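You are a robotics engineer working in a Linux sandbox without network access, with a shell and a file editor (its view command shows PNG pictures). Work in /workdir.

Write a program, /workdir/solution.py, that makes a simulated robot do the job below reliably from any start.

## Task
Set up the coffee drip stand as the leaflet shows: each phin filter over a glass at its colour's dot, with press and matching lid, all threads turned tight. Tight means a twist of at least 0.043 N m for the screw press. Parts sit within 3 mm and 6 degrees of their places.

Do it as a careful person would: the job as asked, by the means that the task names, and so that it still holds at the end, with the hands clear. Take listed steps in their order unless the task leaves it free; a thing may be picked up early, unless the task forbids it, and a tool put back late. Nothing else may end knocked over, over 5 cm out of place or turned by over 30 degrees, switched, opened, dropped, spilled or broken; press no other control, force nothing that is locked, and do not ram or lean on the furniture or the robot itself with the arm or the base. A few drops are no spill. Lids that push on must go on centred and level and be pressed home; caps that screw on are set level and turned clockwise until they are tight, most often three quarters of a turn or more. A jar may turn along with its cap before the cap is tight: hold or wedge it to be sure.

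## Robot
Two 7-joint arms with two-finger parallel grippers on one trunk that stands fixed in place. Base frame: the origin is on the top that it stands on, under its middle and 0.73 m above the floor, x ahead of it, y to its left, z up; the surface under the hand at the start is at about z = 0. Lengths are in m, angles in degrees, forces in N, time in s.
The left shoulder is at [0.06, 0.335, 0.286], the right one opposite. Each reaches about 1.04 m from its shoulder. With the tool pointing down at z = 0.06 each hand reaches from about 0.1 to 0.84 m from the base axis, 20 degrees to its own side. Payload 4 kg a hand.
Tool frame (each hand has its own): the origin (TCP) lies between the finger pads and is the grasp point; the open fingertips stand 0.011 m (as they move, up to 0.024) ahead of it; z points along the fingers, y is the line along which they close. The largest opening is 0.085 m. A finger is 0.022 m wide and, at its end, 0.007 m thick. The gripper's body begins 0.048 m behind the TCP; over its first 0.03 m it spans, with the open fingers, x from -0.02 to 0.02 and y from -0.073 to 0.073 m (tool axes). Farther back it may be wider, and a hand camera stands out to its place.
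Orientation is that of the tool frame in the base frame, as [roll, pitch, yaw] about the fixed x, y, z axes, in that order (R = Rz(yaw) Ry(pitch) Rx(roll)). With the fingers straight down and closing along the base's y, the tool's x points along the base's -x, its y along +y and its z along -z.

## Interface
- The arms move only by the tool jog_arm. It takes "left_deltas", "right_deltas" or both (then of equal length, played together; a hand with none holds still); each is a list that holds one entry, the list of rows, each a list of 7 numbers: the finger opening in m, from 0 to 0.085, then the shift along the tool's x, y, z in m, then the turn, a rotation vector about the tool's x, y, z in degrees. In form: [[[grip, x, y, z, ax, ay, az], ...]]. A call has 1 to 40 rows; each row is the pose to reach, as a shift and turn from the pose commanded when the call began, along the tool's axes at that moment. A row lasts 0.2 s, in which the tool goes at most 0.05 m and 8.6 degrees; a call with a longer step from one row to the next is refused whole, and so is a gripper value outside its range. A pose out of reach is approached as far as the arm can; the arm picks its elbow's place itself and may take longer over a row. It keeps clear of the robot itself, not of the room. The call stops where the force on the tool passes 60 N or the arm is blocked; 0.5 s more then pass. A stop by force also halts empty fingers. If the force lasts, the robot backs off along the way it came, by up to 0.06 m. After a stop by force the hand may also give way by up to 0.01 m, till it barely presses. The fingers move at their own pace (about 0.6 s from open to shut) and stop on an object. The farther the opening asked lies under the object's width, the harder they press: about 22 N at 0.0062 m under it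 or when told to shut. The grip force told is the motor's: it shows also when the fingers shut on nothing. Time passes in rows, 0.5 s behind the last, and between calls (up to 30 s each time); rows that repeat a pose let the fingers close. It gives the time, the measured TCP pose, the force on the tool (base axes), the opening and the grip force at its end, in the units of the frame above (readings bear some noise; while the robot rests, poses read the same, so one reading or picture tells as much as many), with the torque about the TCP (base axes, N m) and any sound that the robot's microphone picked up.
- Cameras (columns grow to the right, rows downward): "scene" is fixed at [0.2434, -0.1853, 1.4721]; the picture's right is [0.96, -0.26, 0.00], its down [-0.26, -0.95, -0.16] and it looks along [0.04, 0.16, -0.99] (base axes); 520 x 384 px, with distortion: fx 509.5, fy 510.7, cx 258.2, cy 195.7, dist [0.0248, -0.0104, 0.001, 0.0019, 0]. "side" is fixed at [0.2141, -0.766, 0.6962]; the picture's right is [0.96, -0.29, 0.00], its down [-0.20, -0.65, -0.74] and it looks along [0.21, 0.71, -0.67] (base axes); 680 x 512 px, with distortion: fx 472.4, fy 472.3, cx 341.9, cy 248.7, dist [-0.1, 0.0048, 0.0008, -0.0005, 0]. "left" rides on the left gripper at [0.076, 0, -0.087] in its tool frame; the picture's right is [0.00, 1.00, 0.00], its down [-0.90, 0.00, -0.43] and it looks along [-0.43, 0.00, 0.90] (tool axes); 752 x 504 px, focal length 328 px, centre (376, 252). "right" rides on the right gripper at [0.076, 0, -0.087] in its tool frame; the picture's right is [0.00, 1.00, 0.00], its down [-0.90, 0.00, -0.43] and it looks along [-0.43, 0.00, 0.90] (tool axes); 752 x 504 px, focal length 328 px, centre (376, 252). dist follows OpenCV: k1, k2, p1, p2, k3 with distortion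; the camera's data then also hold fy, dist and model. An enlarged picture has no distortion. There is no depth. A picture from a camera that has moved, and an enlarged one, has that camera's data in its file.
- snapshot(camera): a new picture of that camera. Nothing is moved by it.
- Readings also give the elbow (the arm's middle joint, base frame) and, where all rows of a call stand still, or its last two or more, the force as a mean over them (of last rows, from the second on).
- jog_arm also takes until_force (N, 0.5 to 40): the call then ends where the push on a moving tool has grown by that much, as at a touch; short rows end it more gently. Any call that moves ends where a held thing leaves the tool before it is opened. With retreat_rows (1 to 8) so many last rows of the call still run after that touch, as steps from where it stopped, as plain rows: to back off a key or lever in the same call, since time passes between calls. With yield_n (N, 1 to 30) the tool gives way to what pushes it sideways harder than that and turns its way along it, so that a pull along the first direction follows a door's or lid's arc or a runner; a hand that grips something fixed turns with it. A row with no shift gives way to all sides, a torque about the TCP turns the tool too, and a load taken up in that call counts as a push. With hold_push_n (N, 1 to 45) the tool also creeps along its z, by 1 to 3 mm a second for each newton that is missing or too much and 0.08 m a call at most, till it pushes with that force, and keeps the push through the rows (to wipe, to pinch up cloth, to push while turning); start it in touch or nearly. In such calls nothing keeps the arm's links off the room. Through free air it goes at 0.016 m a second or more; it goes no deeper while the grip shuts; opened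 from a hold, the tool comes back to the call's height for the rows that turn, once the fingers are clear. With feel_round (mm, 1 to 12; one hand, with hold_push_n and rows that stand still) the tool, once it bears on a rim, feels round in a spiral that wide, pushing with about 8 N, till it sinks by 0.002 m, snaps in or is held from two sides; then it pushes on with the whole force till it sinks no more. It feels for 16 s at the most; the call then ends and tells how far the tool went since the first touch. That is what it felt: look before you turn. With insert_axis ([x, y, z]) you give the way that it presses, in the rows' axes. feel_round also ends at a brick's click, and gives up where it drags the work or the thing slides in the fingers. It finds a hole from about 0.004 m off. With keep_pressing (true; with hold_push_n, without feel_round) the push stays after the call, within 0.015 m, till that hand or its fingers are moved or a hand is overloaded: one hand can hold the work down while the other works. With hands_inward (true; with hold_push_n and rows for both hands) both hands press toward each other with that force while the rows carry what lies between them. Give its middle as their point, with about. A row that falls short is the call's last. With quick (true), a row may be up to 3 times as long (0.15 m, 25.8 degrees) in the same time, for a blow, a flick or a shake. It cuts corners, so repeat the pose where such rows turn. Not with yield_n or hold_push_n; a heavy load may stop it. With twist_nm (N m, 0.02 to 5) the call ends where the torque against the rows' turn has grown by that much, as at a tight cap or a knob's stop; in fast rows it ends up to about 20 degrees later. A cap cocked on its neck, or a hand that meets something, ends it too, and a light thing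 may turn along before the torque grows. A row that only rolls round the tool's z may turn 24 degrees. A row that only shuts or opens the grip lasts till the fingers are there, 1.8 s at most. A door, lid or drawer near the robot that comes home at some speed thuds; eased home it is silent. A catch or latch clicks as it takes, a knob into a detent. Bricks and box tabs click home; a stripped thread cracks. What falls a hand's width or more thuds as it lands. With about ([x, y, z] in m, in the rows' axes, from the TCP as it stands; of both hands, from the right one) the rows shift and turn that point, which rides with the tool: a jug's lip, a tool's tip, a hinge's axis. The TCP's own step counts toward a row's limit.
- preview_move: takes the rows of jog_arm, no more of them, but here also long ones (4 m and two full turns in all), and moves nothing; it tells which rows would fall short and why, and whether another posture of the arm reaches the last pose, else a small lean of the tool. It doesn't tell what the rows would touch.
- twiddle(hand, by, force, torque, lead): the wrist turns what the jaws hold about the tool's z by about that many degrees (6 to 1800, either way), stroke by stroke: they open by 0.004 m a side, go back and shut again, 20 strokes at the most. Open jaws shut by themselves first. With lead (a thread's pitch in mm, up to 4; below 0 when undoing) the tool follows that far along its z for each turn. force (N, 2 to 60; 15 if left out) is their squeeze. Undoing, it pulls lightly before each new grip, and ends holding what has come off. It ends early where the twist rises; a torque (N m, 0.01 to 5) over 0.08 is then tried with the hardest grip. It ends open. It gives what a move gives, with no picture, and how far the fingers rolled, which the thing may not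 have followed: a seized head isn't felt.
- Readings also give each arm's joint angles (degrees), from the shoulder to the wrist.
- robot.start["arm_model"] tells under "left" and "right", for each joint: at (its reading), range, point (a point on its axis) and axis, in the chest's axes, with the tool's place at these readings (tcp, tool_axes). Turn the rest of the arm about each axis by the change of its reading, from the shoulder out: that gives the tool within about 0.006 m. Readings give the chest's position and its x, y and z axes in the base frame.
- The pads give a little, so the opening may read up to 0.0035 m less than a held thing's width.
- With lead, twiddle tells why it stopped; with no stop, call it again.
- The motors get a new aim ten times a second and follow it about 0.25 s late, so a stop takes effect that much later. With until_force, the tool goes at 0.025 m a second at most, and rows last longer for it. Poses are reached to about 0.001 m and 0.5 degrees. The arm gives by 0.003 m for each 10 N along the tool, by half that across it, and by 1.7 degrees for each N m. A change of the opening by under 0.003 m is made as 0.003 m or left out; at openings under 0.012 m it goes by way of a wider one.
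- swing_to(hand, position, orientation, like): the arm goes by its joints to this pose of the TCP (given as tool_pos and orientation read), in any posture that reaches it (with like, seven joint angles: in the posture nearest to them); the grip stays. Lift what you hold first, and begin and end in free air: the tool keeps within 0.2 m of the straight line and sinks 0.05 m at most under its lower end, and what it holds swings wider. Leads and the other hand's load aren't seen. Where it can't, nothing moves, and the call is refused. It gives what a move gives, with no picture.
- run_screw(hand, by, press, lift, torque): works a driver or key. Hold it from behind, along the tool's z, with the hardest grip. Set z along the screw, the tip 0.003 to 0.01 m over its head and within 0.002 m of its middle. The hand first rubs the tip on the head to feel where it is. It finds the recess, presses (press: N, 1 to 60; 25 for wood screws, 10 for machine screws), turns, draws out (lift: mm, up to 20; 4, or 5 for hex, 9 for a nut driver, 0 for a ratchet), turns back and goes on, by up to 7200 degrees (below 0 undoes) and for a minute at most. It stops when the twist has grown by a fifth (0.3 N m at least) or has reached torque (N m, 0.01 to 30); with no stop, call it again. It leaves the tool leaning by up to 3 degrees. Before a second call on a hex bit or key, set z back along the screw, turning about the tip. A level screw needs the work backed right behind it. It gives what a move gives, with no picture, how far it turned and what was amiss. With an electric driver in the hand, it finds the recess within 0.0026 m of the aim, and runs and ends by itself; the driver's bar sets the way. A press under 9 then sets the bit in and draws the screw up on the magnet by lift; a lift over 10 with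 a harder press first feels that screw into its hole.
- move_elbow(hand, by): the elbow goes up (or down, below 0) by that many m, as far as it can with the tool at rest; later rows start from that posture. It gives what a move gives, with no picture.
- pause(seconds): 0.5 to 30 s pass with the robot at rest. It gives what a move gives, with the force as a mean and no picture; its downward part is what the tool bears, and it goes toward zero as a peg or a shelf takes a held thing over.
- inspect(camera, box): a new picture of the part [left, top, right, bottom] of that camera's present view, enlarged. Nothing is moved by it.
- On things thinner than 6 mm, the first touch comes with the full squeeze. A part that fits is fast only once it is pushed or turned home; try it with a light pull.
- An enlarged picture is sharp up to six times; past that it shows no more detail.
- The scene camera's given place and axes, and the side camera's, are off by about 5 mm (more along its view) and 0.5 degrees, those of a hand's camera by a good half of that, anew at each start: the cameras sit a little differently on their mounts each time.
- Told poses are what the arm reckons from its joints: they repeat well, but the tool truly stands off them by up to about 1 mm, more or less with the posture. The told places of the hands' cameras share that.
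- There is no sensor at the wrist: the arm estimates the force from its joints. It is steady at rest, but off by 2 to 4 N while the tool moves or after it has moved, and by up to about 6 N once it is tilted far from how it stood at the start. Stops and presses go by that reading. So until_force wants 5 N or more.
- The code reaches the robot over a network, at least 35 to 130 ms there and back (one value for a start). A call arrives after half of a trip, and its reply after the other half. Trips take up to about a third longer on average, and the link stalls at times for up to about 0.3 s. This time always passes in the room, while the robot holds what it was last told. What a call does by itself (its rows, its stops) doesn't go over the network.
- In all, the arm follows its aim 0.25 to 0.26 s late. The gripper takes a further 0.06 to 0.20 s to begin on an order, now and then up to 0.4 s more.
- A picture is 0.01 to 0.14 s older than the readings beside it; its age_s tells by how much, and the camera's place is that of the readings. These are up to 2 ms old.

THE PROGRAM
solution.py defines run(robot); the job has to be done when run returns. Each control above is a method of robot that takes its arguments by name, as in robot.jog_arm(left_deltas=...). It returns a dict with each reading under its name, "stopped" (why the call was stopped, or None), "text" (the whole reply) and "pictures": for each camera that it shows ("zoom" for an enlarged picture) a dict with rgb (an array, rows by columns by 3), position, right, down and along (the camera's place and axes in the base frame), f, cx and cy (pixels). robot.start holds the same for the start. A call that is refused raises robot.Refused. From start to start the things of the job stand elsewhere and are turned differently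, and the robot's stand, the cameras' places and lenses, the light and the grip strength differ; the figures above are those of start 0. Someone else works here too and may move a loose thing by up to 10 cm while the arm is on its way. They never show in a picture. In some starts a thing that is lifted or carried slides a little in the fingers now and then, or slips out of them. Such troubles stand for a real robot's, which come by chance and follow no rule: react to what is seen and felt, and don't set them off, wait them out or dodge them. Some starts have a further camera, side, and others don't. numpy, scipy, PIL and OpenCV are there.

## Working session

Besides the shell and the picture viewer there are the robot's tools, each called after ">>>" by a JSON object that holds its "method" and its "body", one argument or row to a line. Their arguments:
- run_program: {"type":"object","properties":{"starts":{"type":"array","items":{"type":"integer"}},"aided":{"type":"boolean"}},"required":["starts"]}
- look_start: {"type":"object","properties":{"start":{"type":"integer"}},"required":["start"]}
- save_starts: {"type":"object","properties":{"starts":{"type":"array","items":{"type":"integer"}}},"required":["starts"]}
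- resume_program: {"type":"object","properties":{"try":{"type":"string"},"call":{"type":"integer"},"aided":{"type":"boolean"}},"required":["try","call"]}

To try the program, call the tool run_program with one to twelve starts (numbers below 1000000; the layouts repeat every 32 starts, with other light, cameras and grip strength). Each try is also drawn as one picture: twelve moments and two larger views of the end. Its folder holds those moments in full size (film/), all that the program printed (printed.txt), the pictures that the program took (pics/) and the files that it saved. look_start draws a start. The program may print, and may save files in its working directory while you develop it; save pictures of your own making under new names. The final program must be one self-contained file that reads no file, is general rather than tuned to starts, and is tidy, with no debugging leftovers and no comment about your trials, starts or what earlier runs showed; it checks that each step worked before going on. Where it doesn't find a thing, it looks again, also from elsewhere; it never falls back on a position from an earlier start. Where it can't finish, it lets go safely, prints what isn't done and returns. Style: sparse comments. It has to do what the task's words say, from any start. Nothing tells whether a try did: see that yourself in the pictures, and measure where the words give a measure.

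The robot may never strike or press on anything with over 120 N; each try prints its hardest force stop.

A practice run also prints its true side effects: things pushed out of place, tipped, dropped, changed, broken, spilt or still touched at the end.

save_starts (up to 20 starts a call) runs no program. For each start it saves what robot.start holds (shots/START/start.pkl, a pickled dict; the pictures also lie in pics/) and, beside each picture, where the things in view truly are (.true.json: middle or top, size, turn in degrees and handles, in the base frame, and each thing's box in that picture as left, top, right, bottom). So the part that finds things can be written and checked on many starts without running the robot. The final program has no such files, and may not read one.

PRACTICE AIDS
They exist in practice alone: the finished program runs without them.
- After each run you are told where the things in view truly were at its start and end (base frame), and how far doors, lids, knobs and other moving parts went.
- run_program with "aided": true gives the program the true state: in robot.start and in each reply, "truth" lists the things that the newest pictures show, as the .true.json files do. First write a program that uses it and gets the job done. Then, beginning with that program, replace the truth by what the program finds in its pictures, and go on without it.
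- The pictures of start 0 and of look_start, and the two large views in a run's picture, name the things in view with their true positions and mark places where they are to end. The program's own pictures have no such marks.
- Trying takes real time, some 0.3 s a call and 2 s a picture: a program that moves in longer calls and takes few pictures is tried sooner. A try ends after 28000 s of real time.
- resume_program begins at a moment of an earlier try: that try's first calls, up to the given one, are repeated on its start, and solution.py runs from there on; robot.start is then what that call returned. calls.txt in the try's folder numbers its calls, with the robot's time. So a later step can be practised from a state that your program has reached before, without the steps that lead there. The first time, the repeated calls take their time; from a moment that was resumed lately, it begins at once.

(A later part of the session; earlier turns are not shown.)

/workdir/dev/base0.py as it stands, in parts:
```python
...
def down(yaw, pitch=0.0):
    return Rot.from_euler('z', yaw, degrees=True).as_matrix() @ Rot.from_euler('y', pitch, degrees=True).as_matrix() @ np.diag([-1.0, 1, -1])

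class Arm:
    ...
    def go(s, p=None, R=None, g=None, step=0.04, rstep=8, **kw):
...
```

>>> {"method": "run_program", "body": {
  "starts": [0]
}}

```text
start 0: the program ran to its end; ended at 8 s after 11 calls; force stops 0; side effects: none; picture: runs/003_start0/film.png
truly, at the start (base frame, m): drip stand middle [0.318, 0.079, 0.059], turned -152.0 degrees; filter shelf middle [0.294, -0.381, 0.021], turned -4.0 degrees; drip glass middle [0.208, -0.196, 0.042], turned -94.0 degrees; gold phin middle [0.355, 0.304, 0.037], turned -90.0 degrees; gold phin lid middle [0.462, 0.434, 0.025], turned -90.0 degrees; drip glass middle [0.308, -0.204, 0.042], turned -94.0 degrees; red phin middle [0.462, 0.304, 0.037], turned -90.0 degrees; red phin lid middle [0.248, 0.434, 0.025], turned -90.0 degrees; drip glass middle [0.407, -0.212, 0.042], turned -94.0 degrees; blue phin middle [0.248, 0.304, 0.037], turned -90.0 degrees; blue phin lid middle [0.355, 0.434, 0.025], turned -90.0 degrees; screw press middle [0.201, -0.283, 0.032], turned -94.0 degrees; screw press middle [0.301, -0.29, 0.032], turned -94.0 degrees; screw press middle [0.401, -0.298, 0.032], turned -94.0 degrees; table chilli sauce bottle flip cap middle [0.43, 0.699, 0.177], turned to -0.0 degrees (shut 0.0, open 150.0); table chilli sauce bottle middle [0.43, 0.7, 0.091], turned 20.0 degrees
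truly, at the end (base frame, m): drip stand middle [0.318, 0.079, 0.059], turned -152.0 degrees; filter shelf middle [0.294, -0.381, 0.021], turned -4.0 degrees; drip glass middle [0.208, -0.196, 0.042], turned -94.0 degrees; gold phin middle [0.355, 0.304, 0.037], turned -90.0 degrees; gold phin lid middle [0.462, 0.434, 0.025], turned -90.0 degrees; drip glass middle [0.308, -0.204, 0.042], turned -94.0 degrees; red phin middle [0.462, 0.304, 0.037], turned -90.0 degrees; red phin lid middle [0.248, 0.434, 0.025], turned -90.0 degrees; drip glass middle [0.407, -0.212, 0.042], turned -94.0 degrees; blue phin middle [0.248, 0.304, 0.037], turned -90.0 degrees; blue phin lid middle [0.355, 0.434, 0.025], turned -90.0 degrees; screw press middle [0.201, -0.283, 0.032], turned -94.0 degrees; screw press middle [0.301, -0.29, 0.032], turned -94.0 degrees; screw press middle [0.401, -0.298, 0.032], turned -94.0 degrees; table chilli sauce bottle flip cap middle [0.43, 0.699, 0.177], turned to -0.0 degrees (shut 0.0, open 150.0); table chilli sauce bottle middle [0.43, 0.7, 0.091], turned 20.0 degrees
truly, parts that move: table chilli sauce bottle flip cap turns from 0 (shut) to 150 (open) degrees: -0 at the start, -0 to -0 on the way, -0 at the end
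1.82 times; it has an f, cx and cy of its own {'position': array([ 0.2141, -0.766 ,  0.6962]), 'right': array([ 0.957 , -0.2902,  0.    ]), 'down': array([-0.1956, -0.6451, -0.7386]), 'along': array([ 0.2143,  0.7068, -0.6741]), 'f': 860.5, 'cx': 68.3, 'cy': 283.4, 'age_s': 0.121, 'rgb': (513, 680, 3)} 1.5621325969696045
t: 1.8
left_tool_pos: [0.4502, 0.4909, 0.2682]
left_orientation: [180.0, 0.0, 179.8]
left_force: [0.0, 0.0, 0.0]
left_torque: [0.01, 0.01, 0.0]
left_gripper_width: 0.085
left_grasp_force: 0.1
left_joint angles: [0.9, 18.8, 32.1, 93.6, -10.5, 70.6, -146.5]
left_elbow: [0.1988, 0.3339, 0.6829]
right_tool_pos: [0.4999, -0.1405, 0.2505]
right_orientation: [179.9, 14.9, -179.9]
right_force: [2.4, -2.6, -0.4]
right_torque: [0.25, 0.42, 0.06]
right_gripper_width: 0.085
right_grasp_force: 0.1
right_joint angles: [28.2, 17.1, 1.0, 99.0, 8.2, 50.8, 148.3]
right_elbow: [0.1719, -0.276, 0.6881]
right joints allow a turn about the tool's z of: [360.0, -30.0]
chest position: [0.0, -0.0, 0.2858]
chest axes: [[1.0, 0.0, 0.0], [0.0, 1.0, 0.0], [0.0, 0.0, 1.0]] [] ['stopped', 'text', 't', 'left_tool_pos', 'left_orientation', 'left_force', 'left_torque', 'left_gripper_width', 'left_grasp_force', 'left_joint angles', 'left_elbow', 'right_tool_pos', 'right_orientation', 'right_force', 'right_torque', 'right_gripper_width', 'right_grasp_force', 'right_joint angles', 'right_elbow', "right joints allow a turn about the tool's z of", 'chest position', 'chest axes', 'pictures'] 1.7795214653015137
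taken 1.3747191429138184
```

```bash
cd /workdir; ls -R runs/003_start0; cat runs/003_start0/calls.txt; cat runs/003_start0/printed.txt | head -5
```

```text
runs/003_start0:
calls.txt
film
film.png
pics
printed.txt
solution.py

runs/003_start0/film:
00_0s.png
01_0s.png
02_0s.png
03_8s.png
04_8s.png
05_8s.png
06_8s.png
07_8s.png
08_8s.png
09_8s.png
10_8s.png
11_8s.png

runs/003_start0/pics:
000_left.json
000_left.png
000_right.json
000_right.png
000_scene.json
000_scene.png
000_side.json
000_side.png
001_zoom.json
001_zoom.png
003_right.json
003_right.png
004_zoom.json
004_zoom.png
005_zoom.json
005_zoom.png
006_zoom.json
006_zoom.png
007_zoom.json
007_zoom.png
009_right.json
009_right.png
012_right.json
012_right.png
1 0.1 s inspect
2 1.8 s jog_arm
3 1.9 s snapshot
4 2.0 s inspect
5 2.1 s inspect
6 2.2 s inspect
7 2.3 s inspect
8 4.4 s jog_arm
9 4.5 s snapshot
10 7.8 s jog_arm
11 7.9 s snapshot
1.82 times; it has an f, cx and cy of its own {'position': array([ 0.2141, -0.766 ,  0.6962]), 'right': array([ 0.957 , -0.2902,  0.    ]), 'down': array([-0.1956, -0.6451, -0.7386]), 'along': array([ 0.2143,  0.7068, -0.6741]), 'f': 860.5, 'cx': 68.3, 'cy': 283.4, 'age_s': 0.121, 'rgb': (513, 680, 3)} 1.5621325969696045
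t: 1.8
left_tool_pos: [0.4502, 0.4909, 0.2682]
left_orientation: [180.0, 0.0, 179.8]
left_force: [0.0, 0.0, 0.0]
```

View /workdir/runs/003_start0/pics/003_right.png

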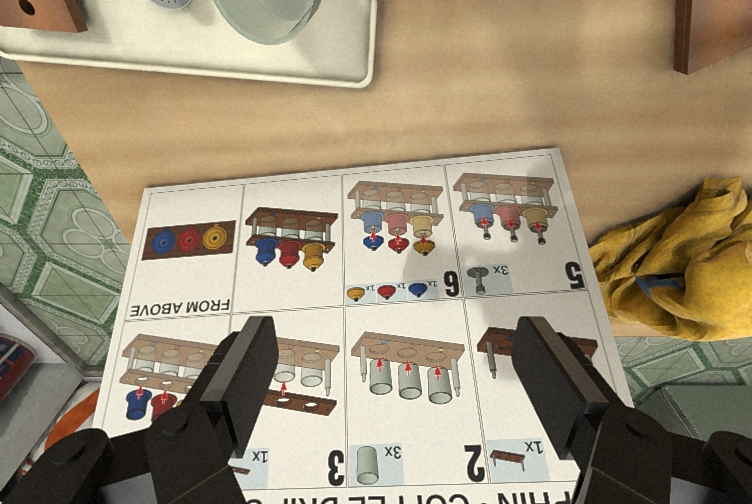

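View /workdir/runs/003_start0/pics/001_zoom.png

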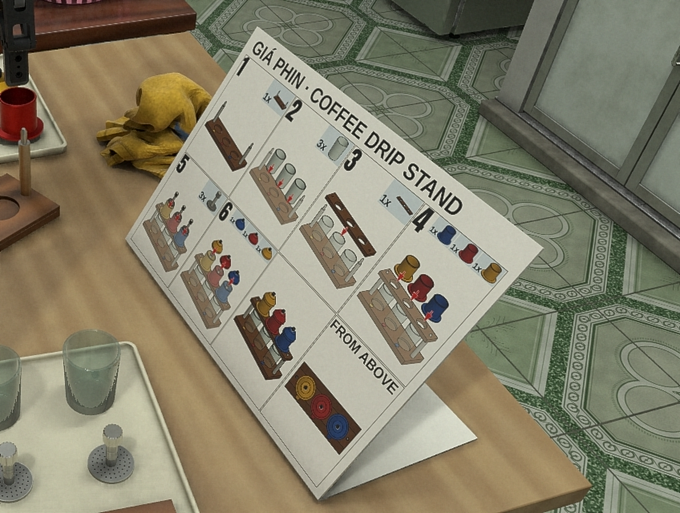

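View /workdir/runs/003_start0/pics/009_right.png

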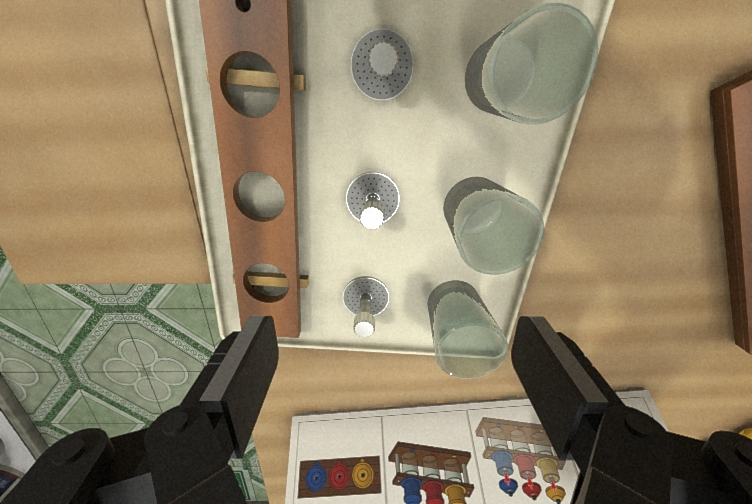

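View /workdir/runs/003_start0/pics/012_right.png

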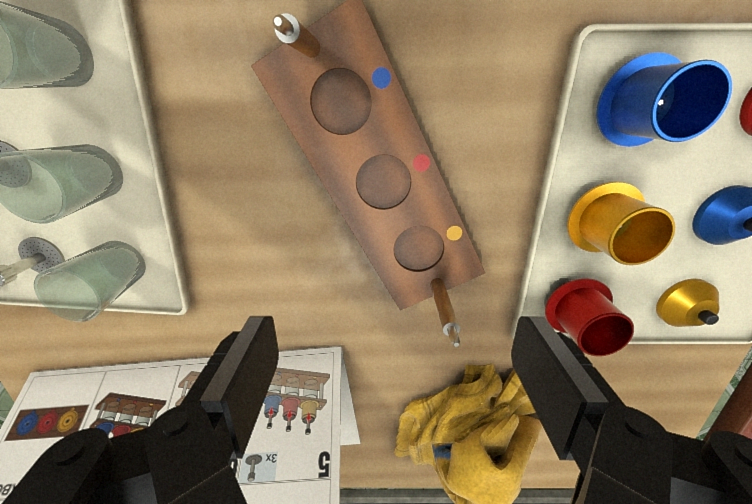

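```bash
cd /workdir; cat >> dev/base0.py <<'EOF'

def project(pic, P):
    d = np.asarray(P,float) - pic['position']
    z = d @ pic['along']
    return np.stack([pic['cx'] + pic['f']*(d @ pic['right'])/z, pic['cy'] + pic.get('fy',pic['f'])*(d @ pic['down'])/z], -1)
CAM_P = np.array([0.076,0,-0.087]); CAM_A=np.array([-0.4305,0,0.9026]); CAM_D=np.array([-0.9026,0,-0.4305]); CAM_R=np.array([0,1.,0])
def camof(A):
    return dict(position=A.p+A.R@CAM_P, along=A.R@CAM_A, down=A.R@CAM_D, right=A.R@CAM_R, f=328.3, cx=376., cy=252.)
def zoom(robot, A, P, rad):
    c = camof(A); u = project(c,P); z=(np.asarray(P)-c['position'])@c['along']
    h = max(42, rad*328.3/z); w = h*752/504
    box=[int(np.clip(u[0]-w,0,752-2*w)), int(np.clip(u[1]-h,0,504-2*h))]; box+= [int(box[0]+2*w), int(box[1]+2*h)]
    return robot.inspect(camera=A.n, box=box)['pictures']['zoom']
def lookpose(P, yaw, pitch, dist, up=12):
    R = down(yaw,pitch)
    a = np.radians(up)
    ray = R@(CAM_A*np.cos(a)-CAM_D*np.sin(a))
    return np.asarray(P)-ray*dist-R@CAM_P, R
EOF
cat dev/base0.py > solution.py; cat >> solution.py <<'EOF'

def run(robot):
    A = Arm(robot,'right'); B=Arm(robot,'left')
    r = A.go([0.50,-0.12,0.33], down(0,-25))
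    z = robot.snapshot(camera='right')
    for y in (110,250):
        for x in (130,260,390):
            robot.inspect(camera='right', box=[x,y,x+210,y+140])
    A.go([0.33,0.0,0.3], down(0,0))
    # stand
    c=np.array([0.318,0.079,0]); u=np.array([np.cos(np.radians(-152)),np.sin(np.radians(-152)),0])
    A.go(*lookpose(c+[0,0,0.05], 60, -30, 0.33))
    robot.snapshot(camera='right')
    zoom(robot,A,c+u*0.12+[0,0,0.1],0.03); zoom(robot,A,c-u*0.12+[0,0,0.1],0.03); zoom(robot,A,c+[0,0,0.02],0.06)
    A.go([0.33,-0.15,0.3], down(0,0))
    A.go(*lookpose([0.294,-0.381,0.02], -60, -10, 0.28))
    robot.snapshot(camera='right')
    zoom(robot,A,[0.294+0.12,-0.389,0.02],0.03); zoom(robot,A,[0.294-0.12,-0.373,0.02],0.03)
    zoom(robot,A,[0.301,-0.29,0.03],0.035)
    A.go(*lookpose([0.301,-0.29,0.03], -60, -45, 0.28))
    robot.snapshot(camera='right')
    zoom(robot,A,[0.401,-0.298,0.03],0.035)
    zoom(robot,A,[0.301,-0.29,0.03],0.035)
    zoom(robot,A,[0.308,-0.204,0.04],0.045)
    B.go(*lookpose([0.355,0.304,0.03], 0, 0, 0.2, 25))
    robot.snapshot(camera='left')
    zoom(robot,B,[0.355,0.304,0.03],0.04)
    zoom(robot,B,[0.355,0.434,0.03],0.04)
    B.go([0.33,0.35,0.25], down(0,0))
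    B.go(*lookpose([0.355,0.37,0.03], -30, -45, 0.3, 12))
    robot.snapshot(camera='left')
    zoom(robot,B,[0.355,0.304,0.03],0.04)
    zoom(robot,B,[0.355,0.434,0.03],0.04)
    zoom(robot,B,[0.462,0.434,0.03],0.04)
EOF
```

```text
(no output)
```

>>> {"method": "run_program", "body": {
  "starts": [0]
}}

```text
start 0: the program ran to its end; ended at 29 s after 35 calls; force stops 0; side effects: none; picture: runs/004_start0/film.png
truly, at the start (base frame, m): drip stand middle [0.318, 0.079, 0.059], turned -152.0 degrees; filter shelf middle [0.294, -0.381, 0.021], turned -4.0 degrees; drip glass middle [0.208, -0.196, 0.042], turned -94.0 degrees; gold phin middle [0.355, 0.304, 0.037], turned -90.0 degrees; gold phin lid middle [0.462, 0.434, 0.025], turned -90.0 degrees; drip glass middle [0.308, -0.204, 0.042], turned -94.0 degrees; red phin middle [0.462, 0.304, 0.037], turned -90.0 degrees; red phin lid middle [0.248, 0.434, 0.025], turned -90.0 degrees; drip glass middle [0.407, -0.212, 0.042], turned -94.0 degrees; blue phin middle [0.248, 0.304, 0.037], turned -90.0 degrees; blue phin lid middle [0.355, 0.434, 0.025], turned -90.0 degrees; screw press middle [0.201, -0.283, 0.032], turned -94.0 degrees; screw press middle [0.301, -0.29, 0.032], turned -94.0 degrees; screw press middle [0.401, -0.298, 0.032], turned -94.0 degrees; table chilli sauce bottle flip cap middle [0.43, 0.699, 0.177], turned to -0.0 degrees (shut 0.0, open 150.0); table chilli sauce bottle middle [0.43, 0.7, 0.091], turned 20.0 degrees
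truly, at the end (base frame, m): drip stand middle [0.318, 0.079, 0.059], turned -152.0 degrees; filter shelf middle [0.294, -0.381, 0.021], turned -4.0 degrees; drip glass middle [0.208, -0.196, 0.042], turned -94.0 degrees; gold phin middle [0.355, 0.304, 0.037], turned -90.0 degrees; gold phin lid middle [0.462, 0.434, 0.025], turned -90.0 degrees; drip glass middle [0.308, -0.204, 0.042], turned -94.0 degrees; red phin middle [0.462, 0.304, 0.037], turned -90.0 degrees; red phin lid middle [0.248, 0.434, 0.025], turned -90.0 degrees; drip glass middle [0.407, -0.212, 0.042], turned -94.0 degrees; blue phin middle [0.248, 0.304, 0.037], turned -90.0 degrees; blue phin lid middle [0.355, 0.434, 0.025], turned -90.0 degrees; screw press middle [0.201, -0.283, 0.032], turned -94.0 degrees; screw press middle [0.301, -0.29, 0.032], turned -94.0 degrees; screw press middle [0.401, -0.298, 0.032], turned -94.0 degrees; drip glass tray middle [0.301, -0.289, 0.008], turned -94.0 degrees; phin tray middle [0.355, 0.389, 0.007], turned -90.0 degrees
truly, parts that move: table chilli sauce bottle flip cap turns from 0 (shut) to 150 (open) degrees: -0 at the start, -0 to -0 on the way, -0 at the end
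```

```bash
cd /workdir; cat > dev/mont.py <<'EOF'
import sys,cv2,numpy as np
# mont.py out cols scale files...
out,cols,sc=sys.argv[1],int(sys.argv[2]),float(sys.argv[3])
ims=[]
for f in sys.argv[4:]:
    im=cv2.imread(f); im=cv2.resize(im,None,fx=sc,fy=sc,interpolation=cv2.INTER_AREA)
    cv2.putText(im,f.split('/')[-1][:-4],(3,14),0,0.5,(255,0,255),1); ims.append(im)
H=max(i.shape[0] for i in ims);W=max(i.shape[1] for i in ims)
rows=(len(ims)+cols-1)//cols
M=np.zeros((rows*H,cols*W,3),np.uint8)
for k,im in enumerate(ims): M[k//cols*H:k//cols*H+im.shape[0],k%cols*W:k%cols*W+im.shape[1]]=im
cv2.imwrite(out,M)
EOF
cd runs/004_start0/pics; ls *.png; python3 ../../../dev/mont.py /workdir/v/a.png 3 0.7 00[2-8]*.png
```

```text
000_left.png
000_right.png
000_scene.png
000_side.png
002_right.png
003_zoom.png
004_zoom.png
005_zoom.png
006_zoom.png
007_zoom.png
008_zoom.png
012_right.png
013_zoom.png
014_zoom.png
015_zoom.png
019_right.png
020_zoom.png
021_zoom.png
022_zoom.png
024_right.png
025_zoom.png
026_zoom.png
027_zoom.png
029_left.png
031_zoom.png
032_zoom.png
036_left.png
037_zoom.png
038_zoom.png
039_zoom.png
```

View /workdir/v/a.png

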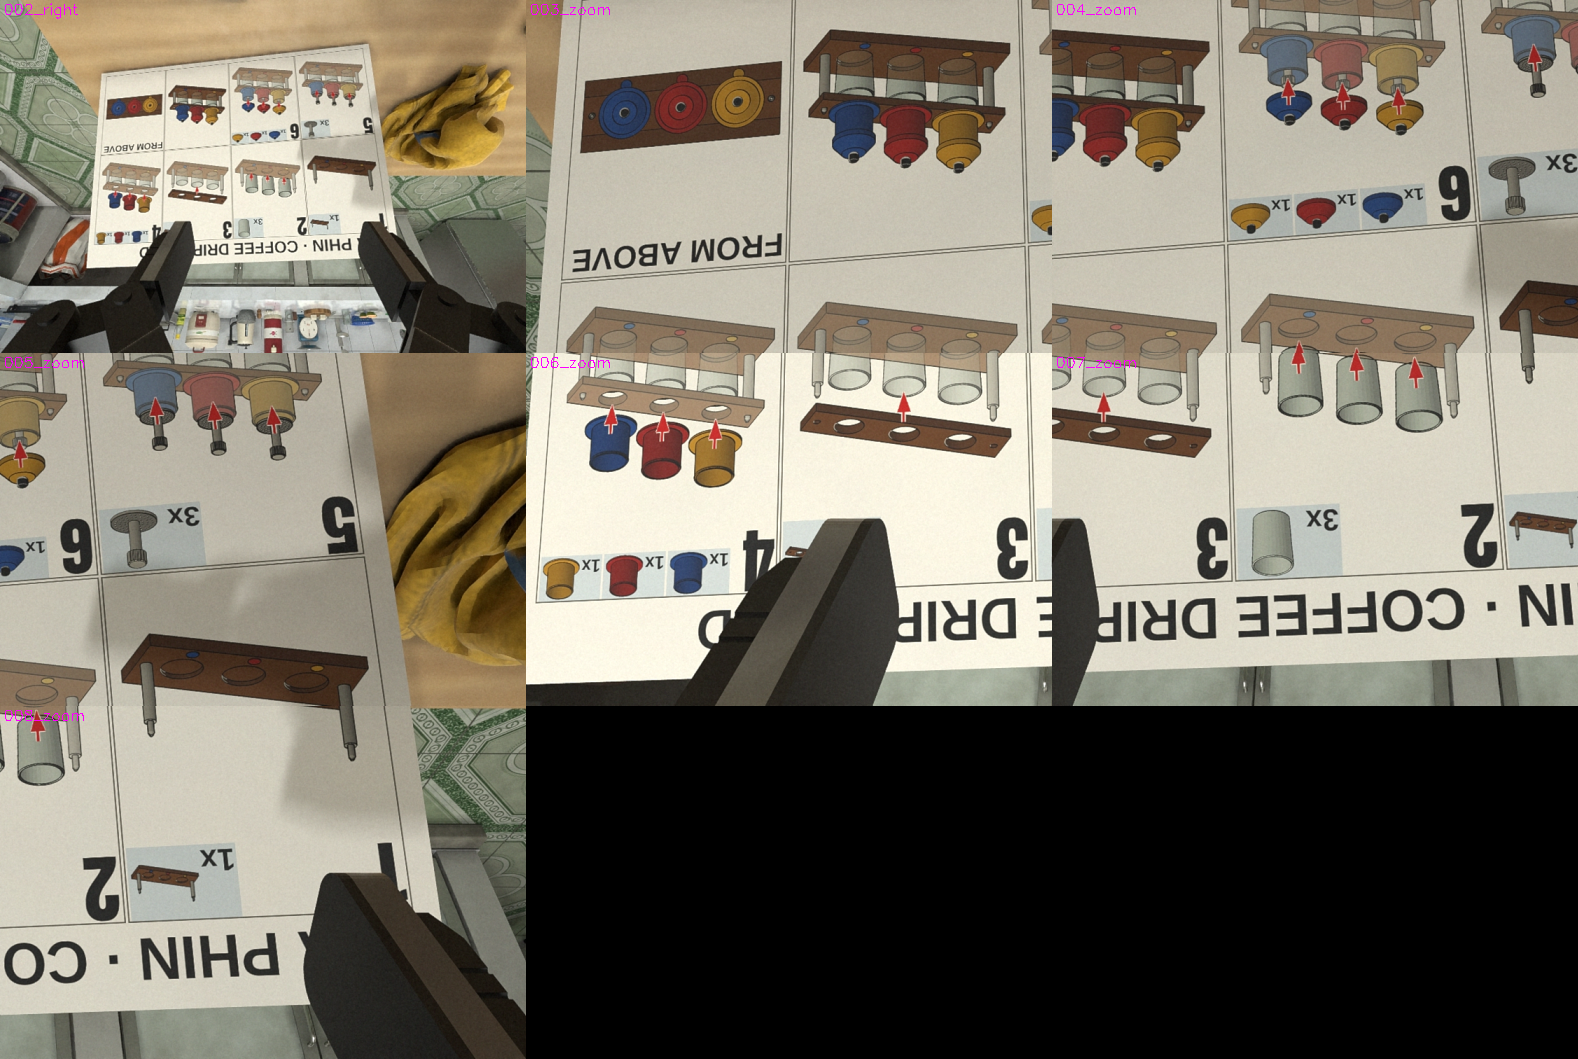

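```bash
cd /workdir/runs/004_start0/pics; python3 ../../../dev/mont.py /workdir/v/a.png 2 1 01[2-5]*.png;  python3 ../../../dev/mont.py /workdir/v/b.png 2 1 019*.png 02[0-2]*.png; python3 ../../../dev/mont.py /workdir/v/c.png 2 1 02[4-7]*.png; python3 ../../../dev/mont.py /workdir/v/d.png 2 1 03[1-9]*.png
```

```text
(no output)
```

View /workdir/v/a.png

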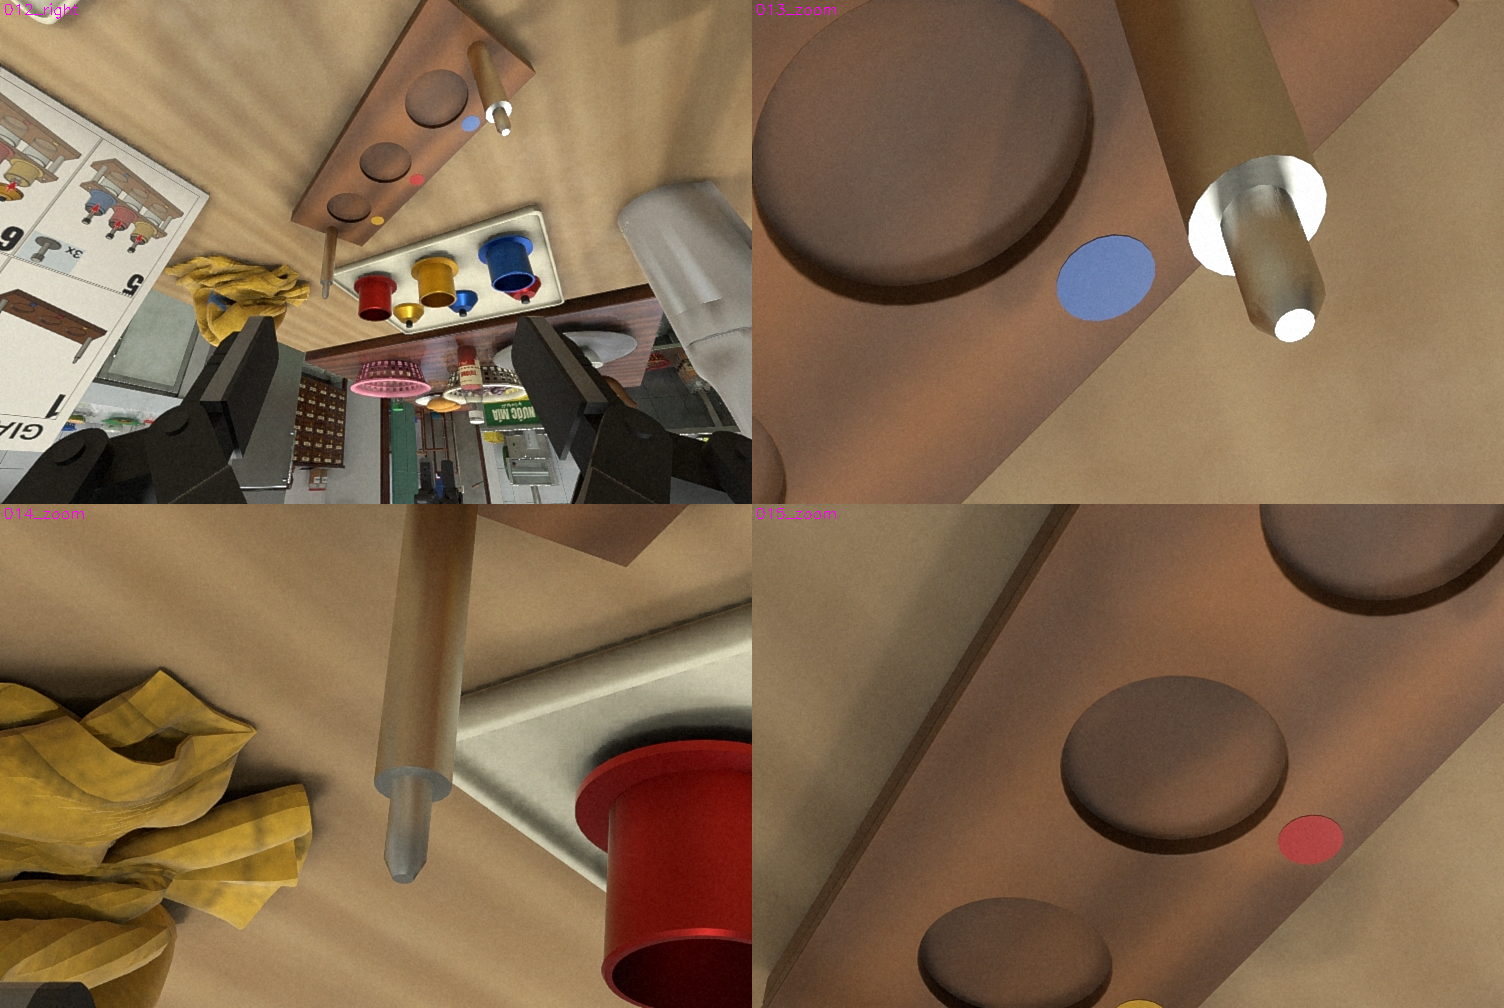

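View /workdir/v/b.png

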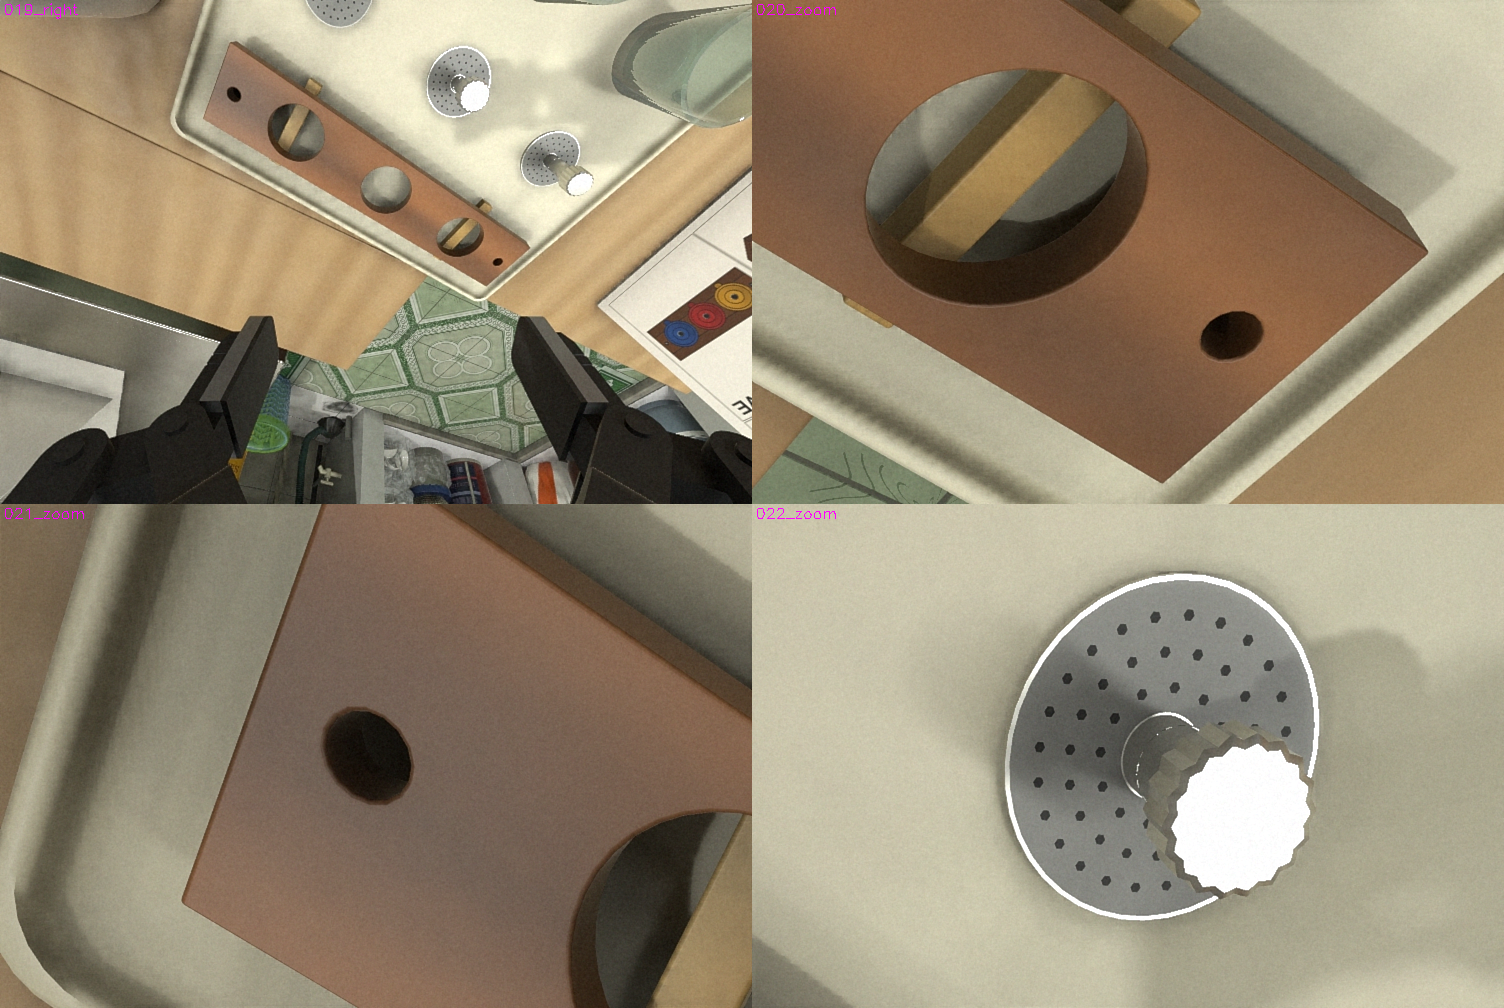

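View /workdir/v/c.png

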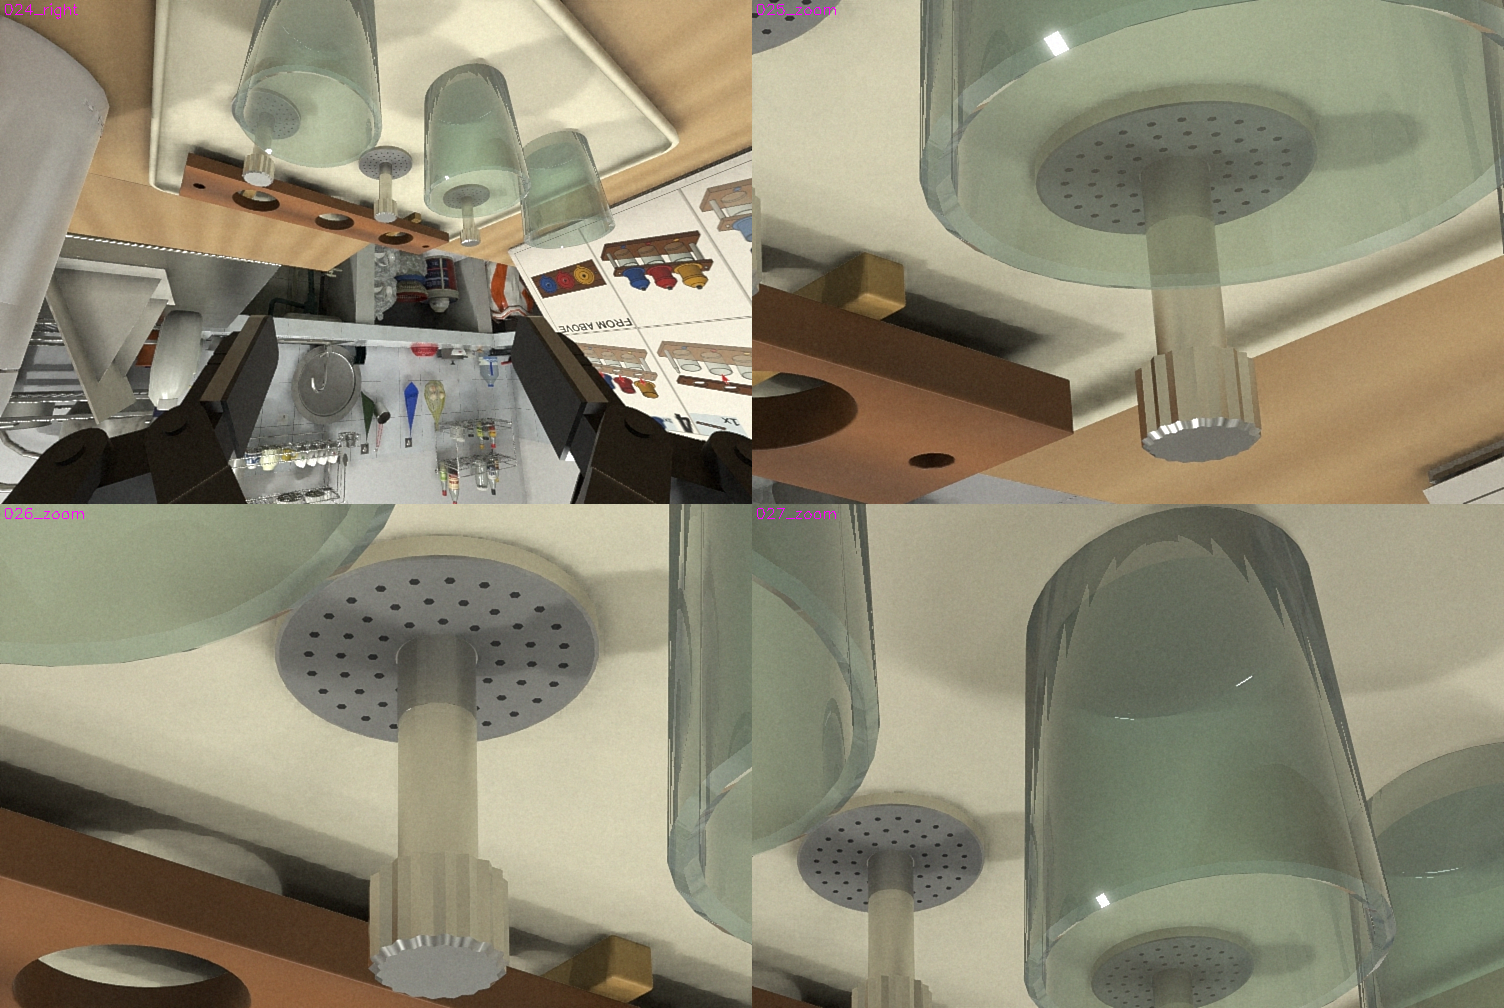

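View /workdir/v/d.png

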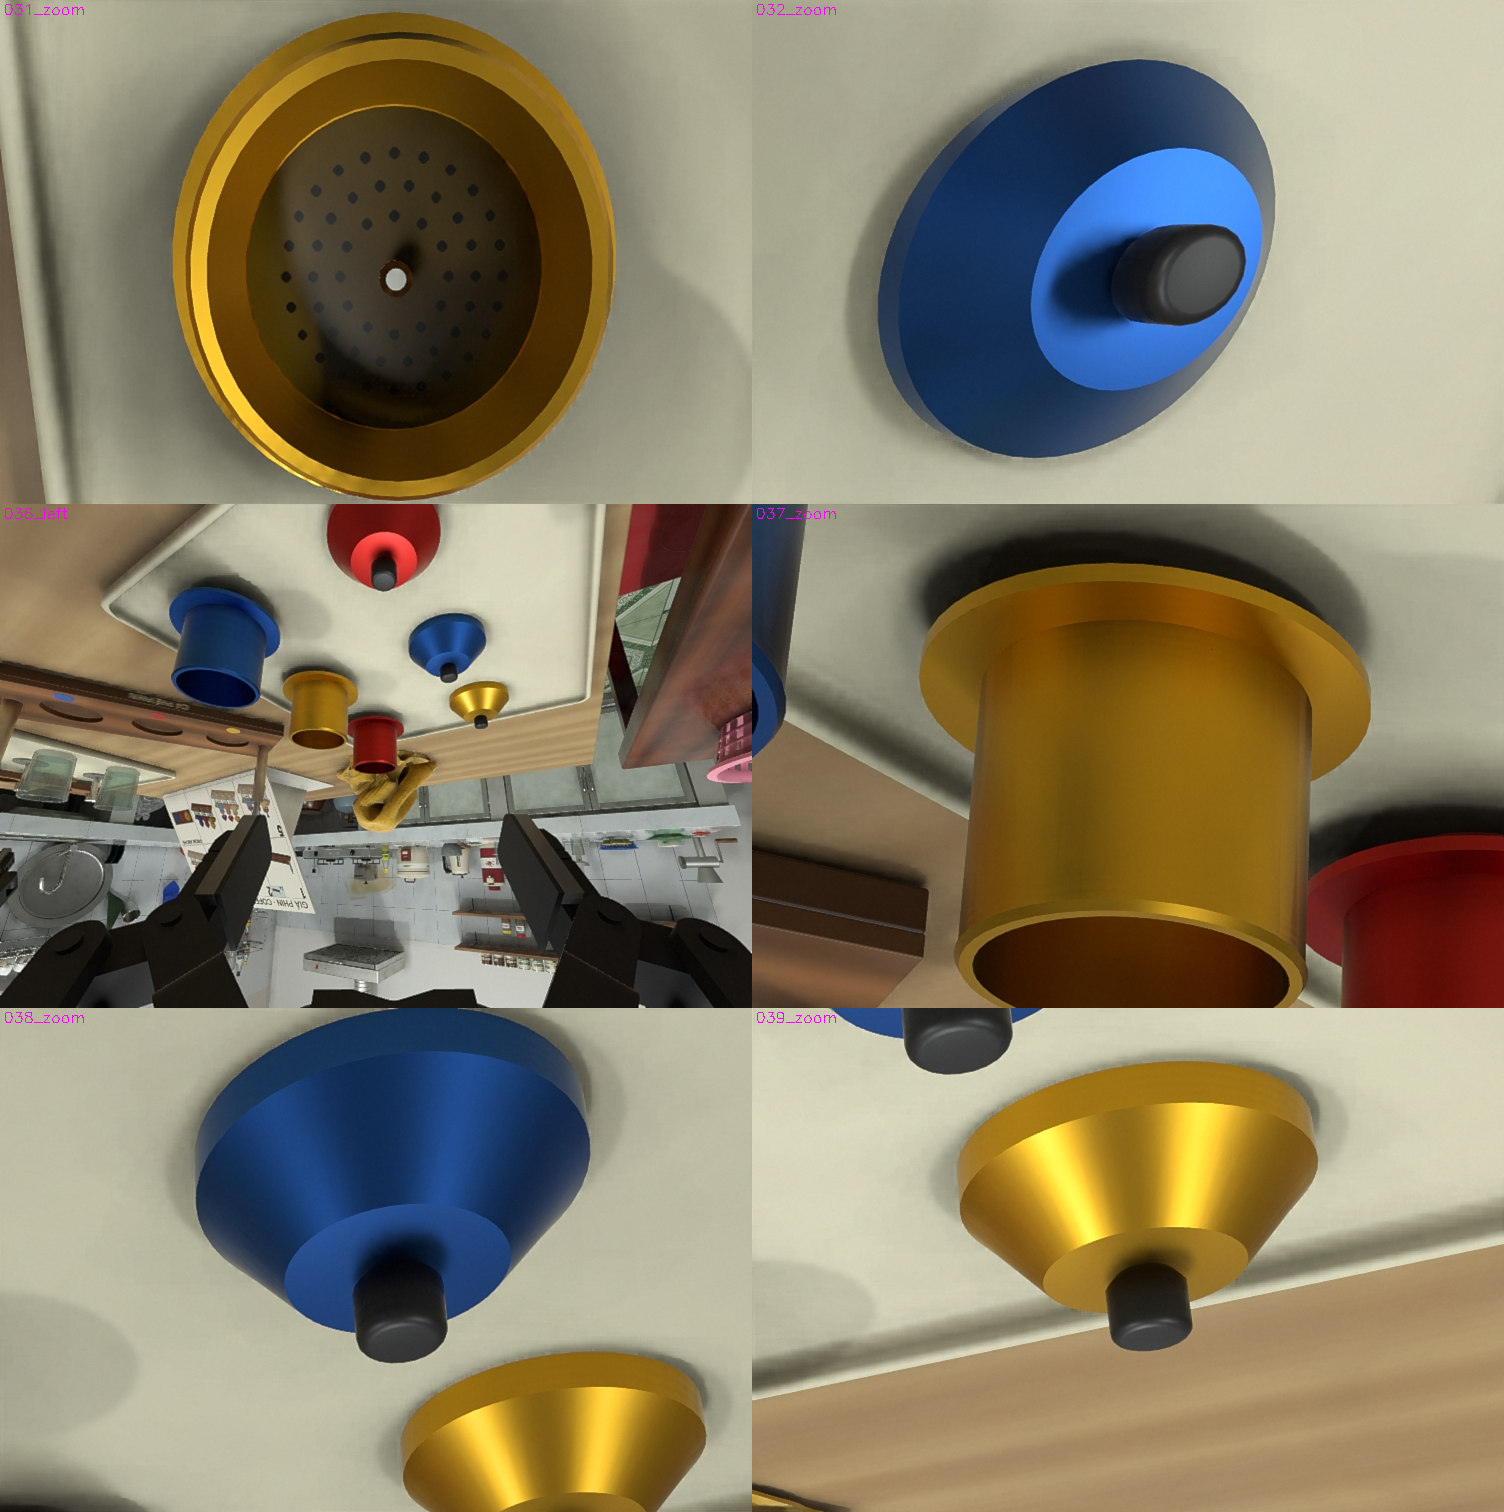

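```bash
cd /workdir; cat dev/base0.py > solution.py; cat >> solution.py <<'EOF'

def run(robot):
    A = Arm(robot,'right'); B=Arm(robot,'left')
    c=np.array([0.318,0.079,0.02]); u=np.array([np.cos(np.radians(-152)),np.sin(np.radians(-152)),0])
    log=[]
    def shot(A,tag,P=None,rad=None):
        pic = robot.snapshot(camera=A.n)['pictures'][A.n] if P is None else zoom(robot,A,P,rad)
        log.append(dict(tag=tag,hand=A.n,pic=pic,pos=A.last[A.n+'_tool_pos'],ori=A.last[A.n+'_orientation'],q=A.last[A.n+'_joint angles'],g=A.last[A.n+'_gripper_width']))
    for H in (A,B):
        for yaw,pitch,dist in [(0,0,0.3),(0,-25,0.33),(-60,15,0.3),(-120,-15,0.33),(-180,0,0.3),(-180,25,0.3),(-240,-15,0.33),(-280,10,0.3)]:
            r=H.go(*lookpose(c,yaw,pitch,dist,18))
            print(H.n,yaw,pitch,H.p.round(4),r[H.n+'_tool_pos'],r[H.n+'_orientation'],r[H.n+'_joint angles'],r[H.n+'_force'],r[H.n+'_torque'],r['t'])
            shot(H,'stand')
        H.go(R=down(-150)); H.go(R=down(-20))
        if H is A:
            for yaw,pitch,dist in [(0,0,0.25),(-90,-10,0.27),(-180,0,0.25),(-270,-10,0.27)]:
                r=H.go(*lookpose([0.3,-0.29,0.02],yaw,pitch,dist,18))
                print(H.n,yaw,pitch,H.p.round(4),r[H.n+'_tool_pos'],r[H.n+'_orientation'],r[H.n+'_joint angles'],r['t'])
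                shot(H,'tray')
                shot(H,'press',[0.301,-0.29,0.03],0.035)
                shot(H,'glass',[0.308,-0.204,0.04],0.05)
                shot(H,'shelf',[0.294,-0.381,0.02],0.1)
            H.go(R=down(-150)); H.go([0.3,-0.35,0.3],down(0))
        else:
            for yaw,pitch,dist in [(0,0,0.25),(-90,-10,0.27),(-180,0,0.25),(-270,-10,0.27)]:
                r=H.go(*lookpose([0.355,0.37,0.02],yaw,pitch,dist,18))
                print(H.n,yaw,pitch,H.p.round(4),r[H.n+'_tool_pos'],r[H.n+'_orientation'],r[H.n+'_joint angles'],r['t'])
                shot(H,'tray')
                shot(H,'phin',[0.355,0.304,0.035],0.05)
                shot(H,'lid',[0.355,0.434,0.02],0.04)
    print(robot.preview_move(left_deltas=[[[0.085,0,0,0.1,0,0,0],[0.085,0,0,0.1,0,0,90],[0.085,0,0,0.1,0,0,170],[0.085,1,0,0.1,0,0,170]]]))
    pickle.dump(log,open('log.pkl','wb'))
EOF
```

```text
(no output)
```

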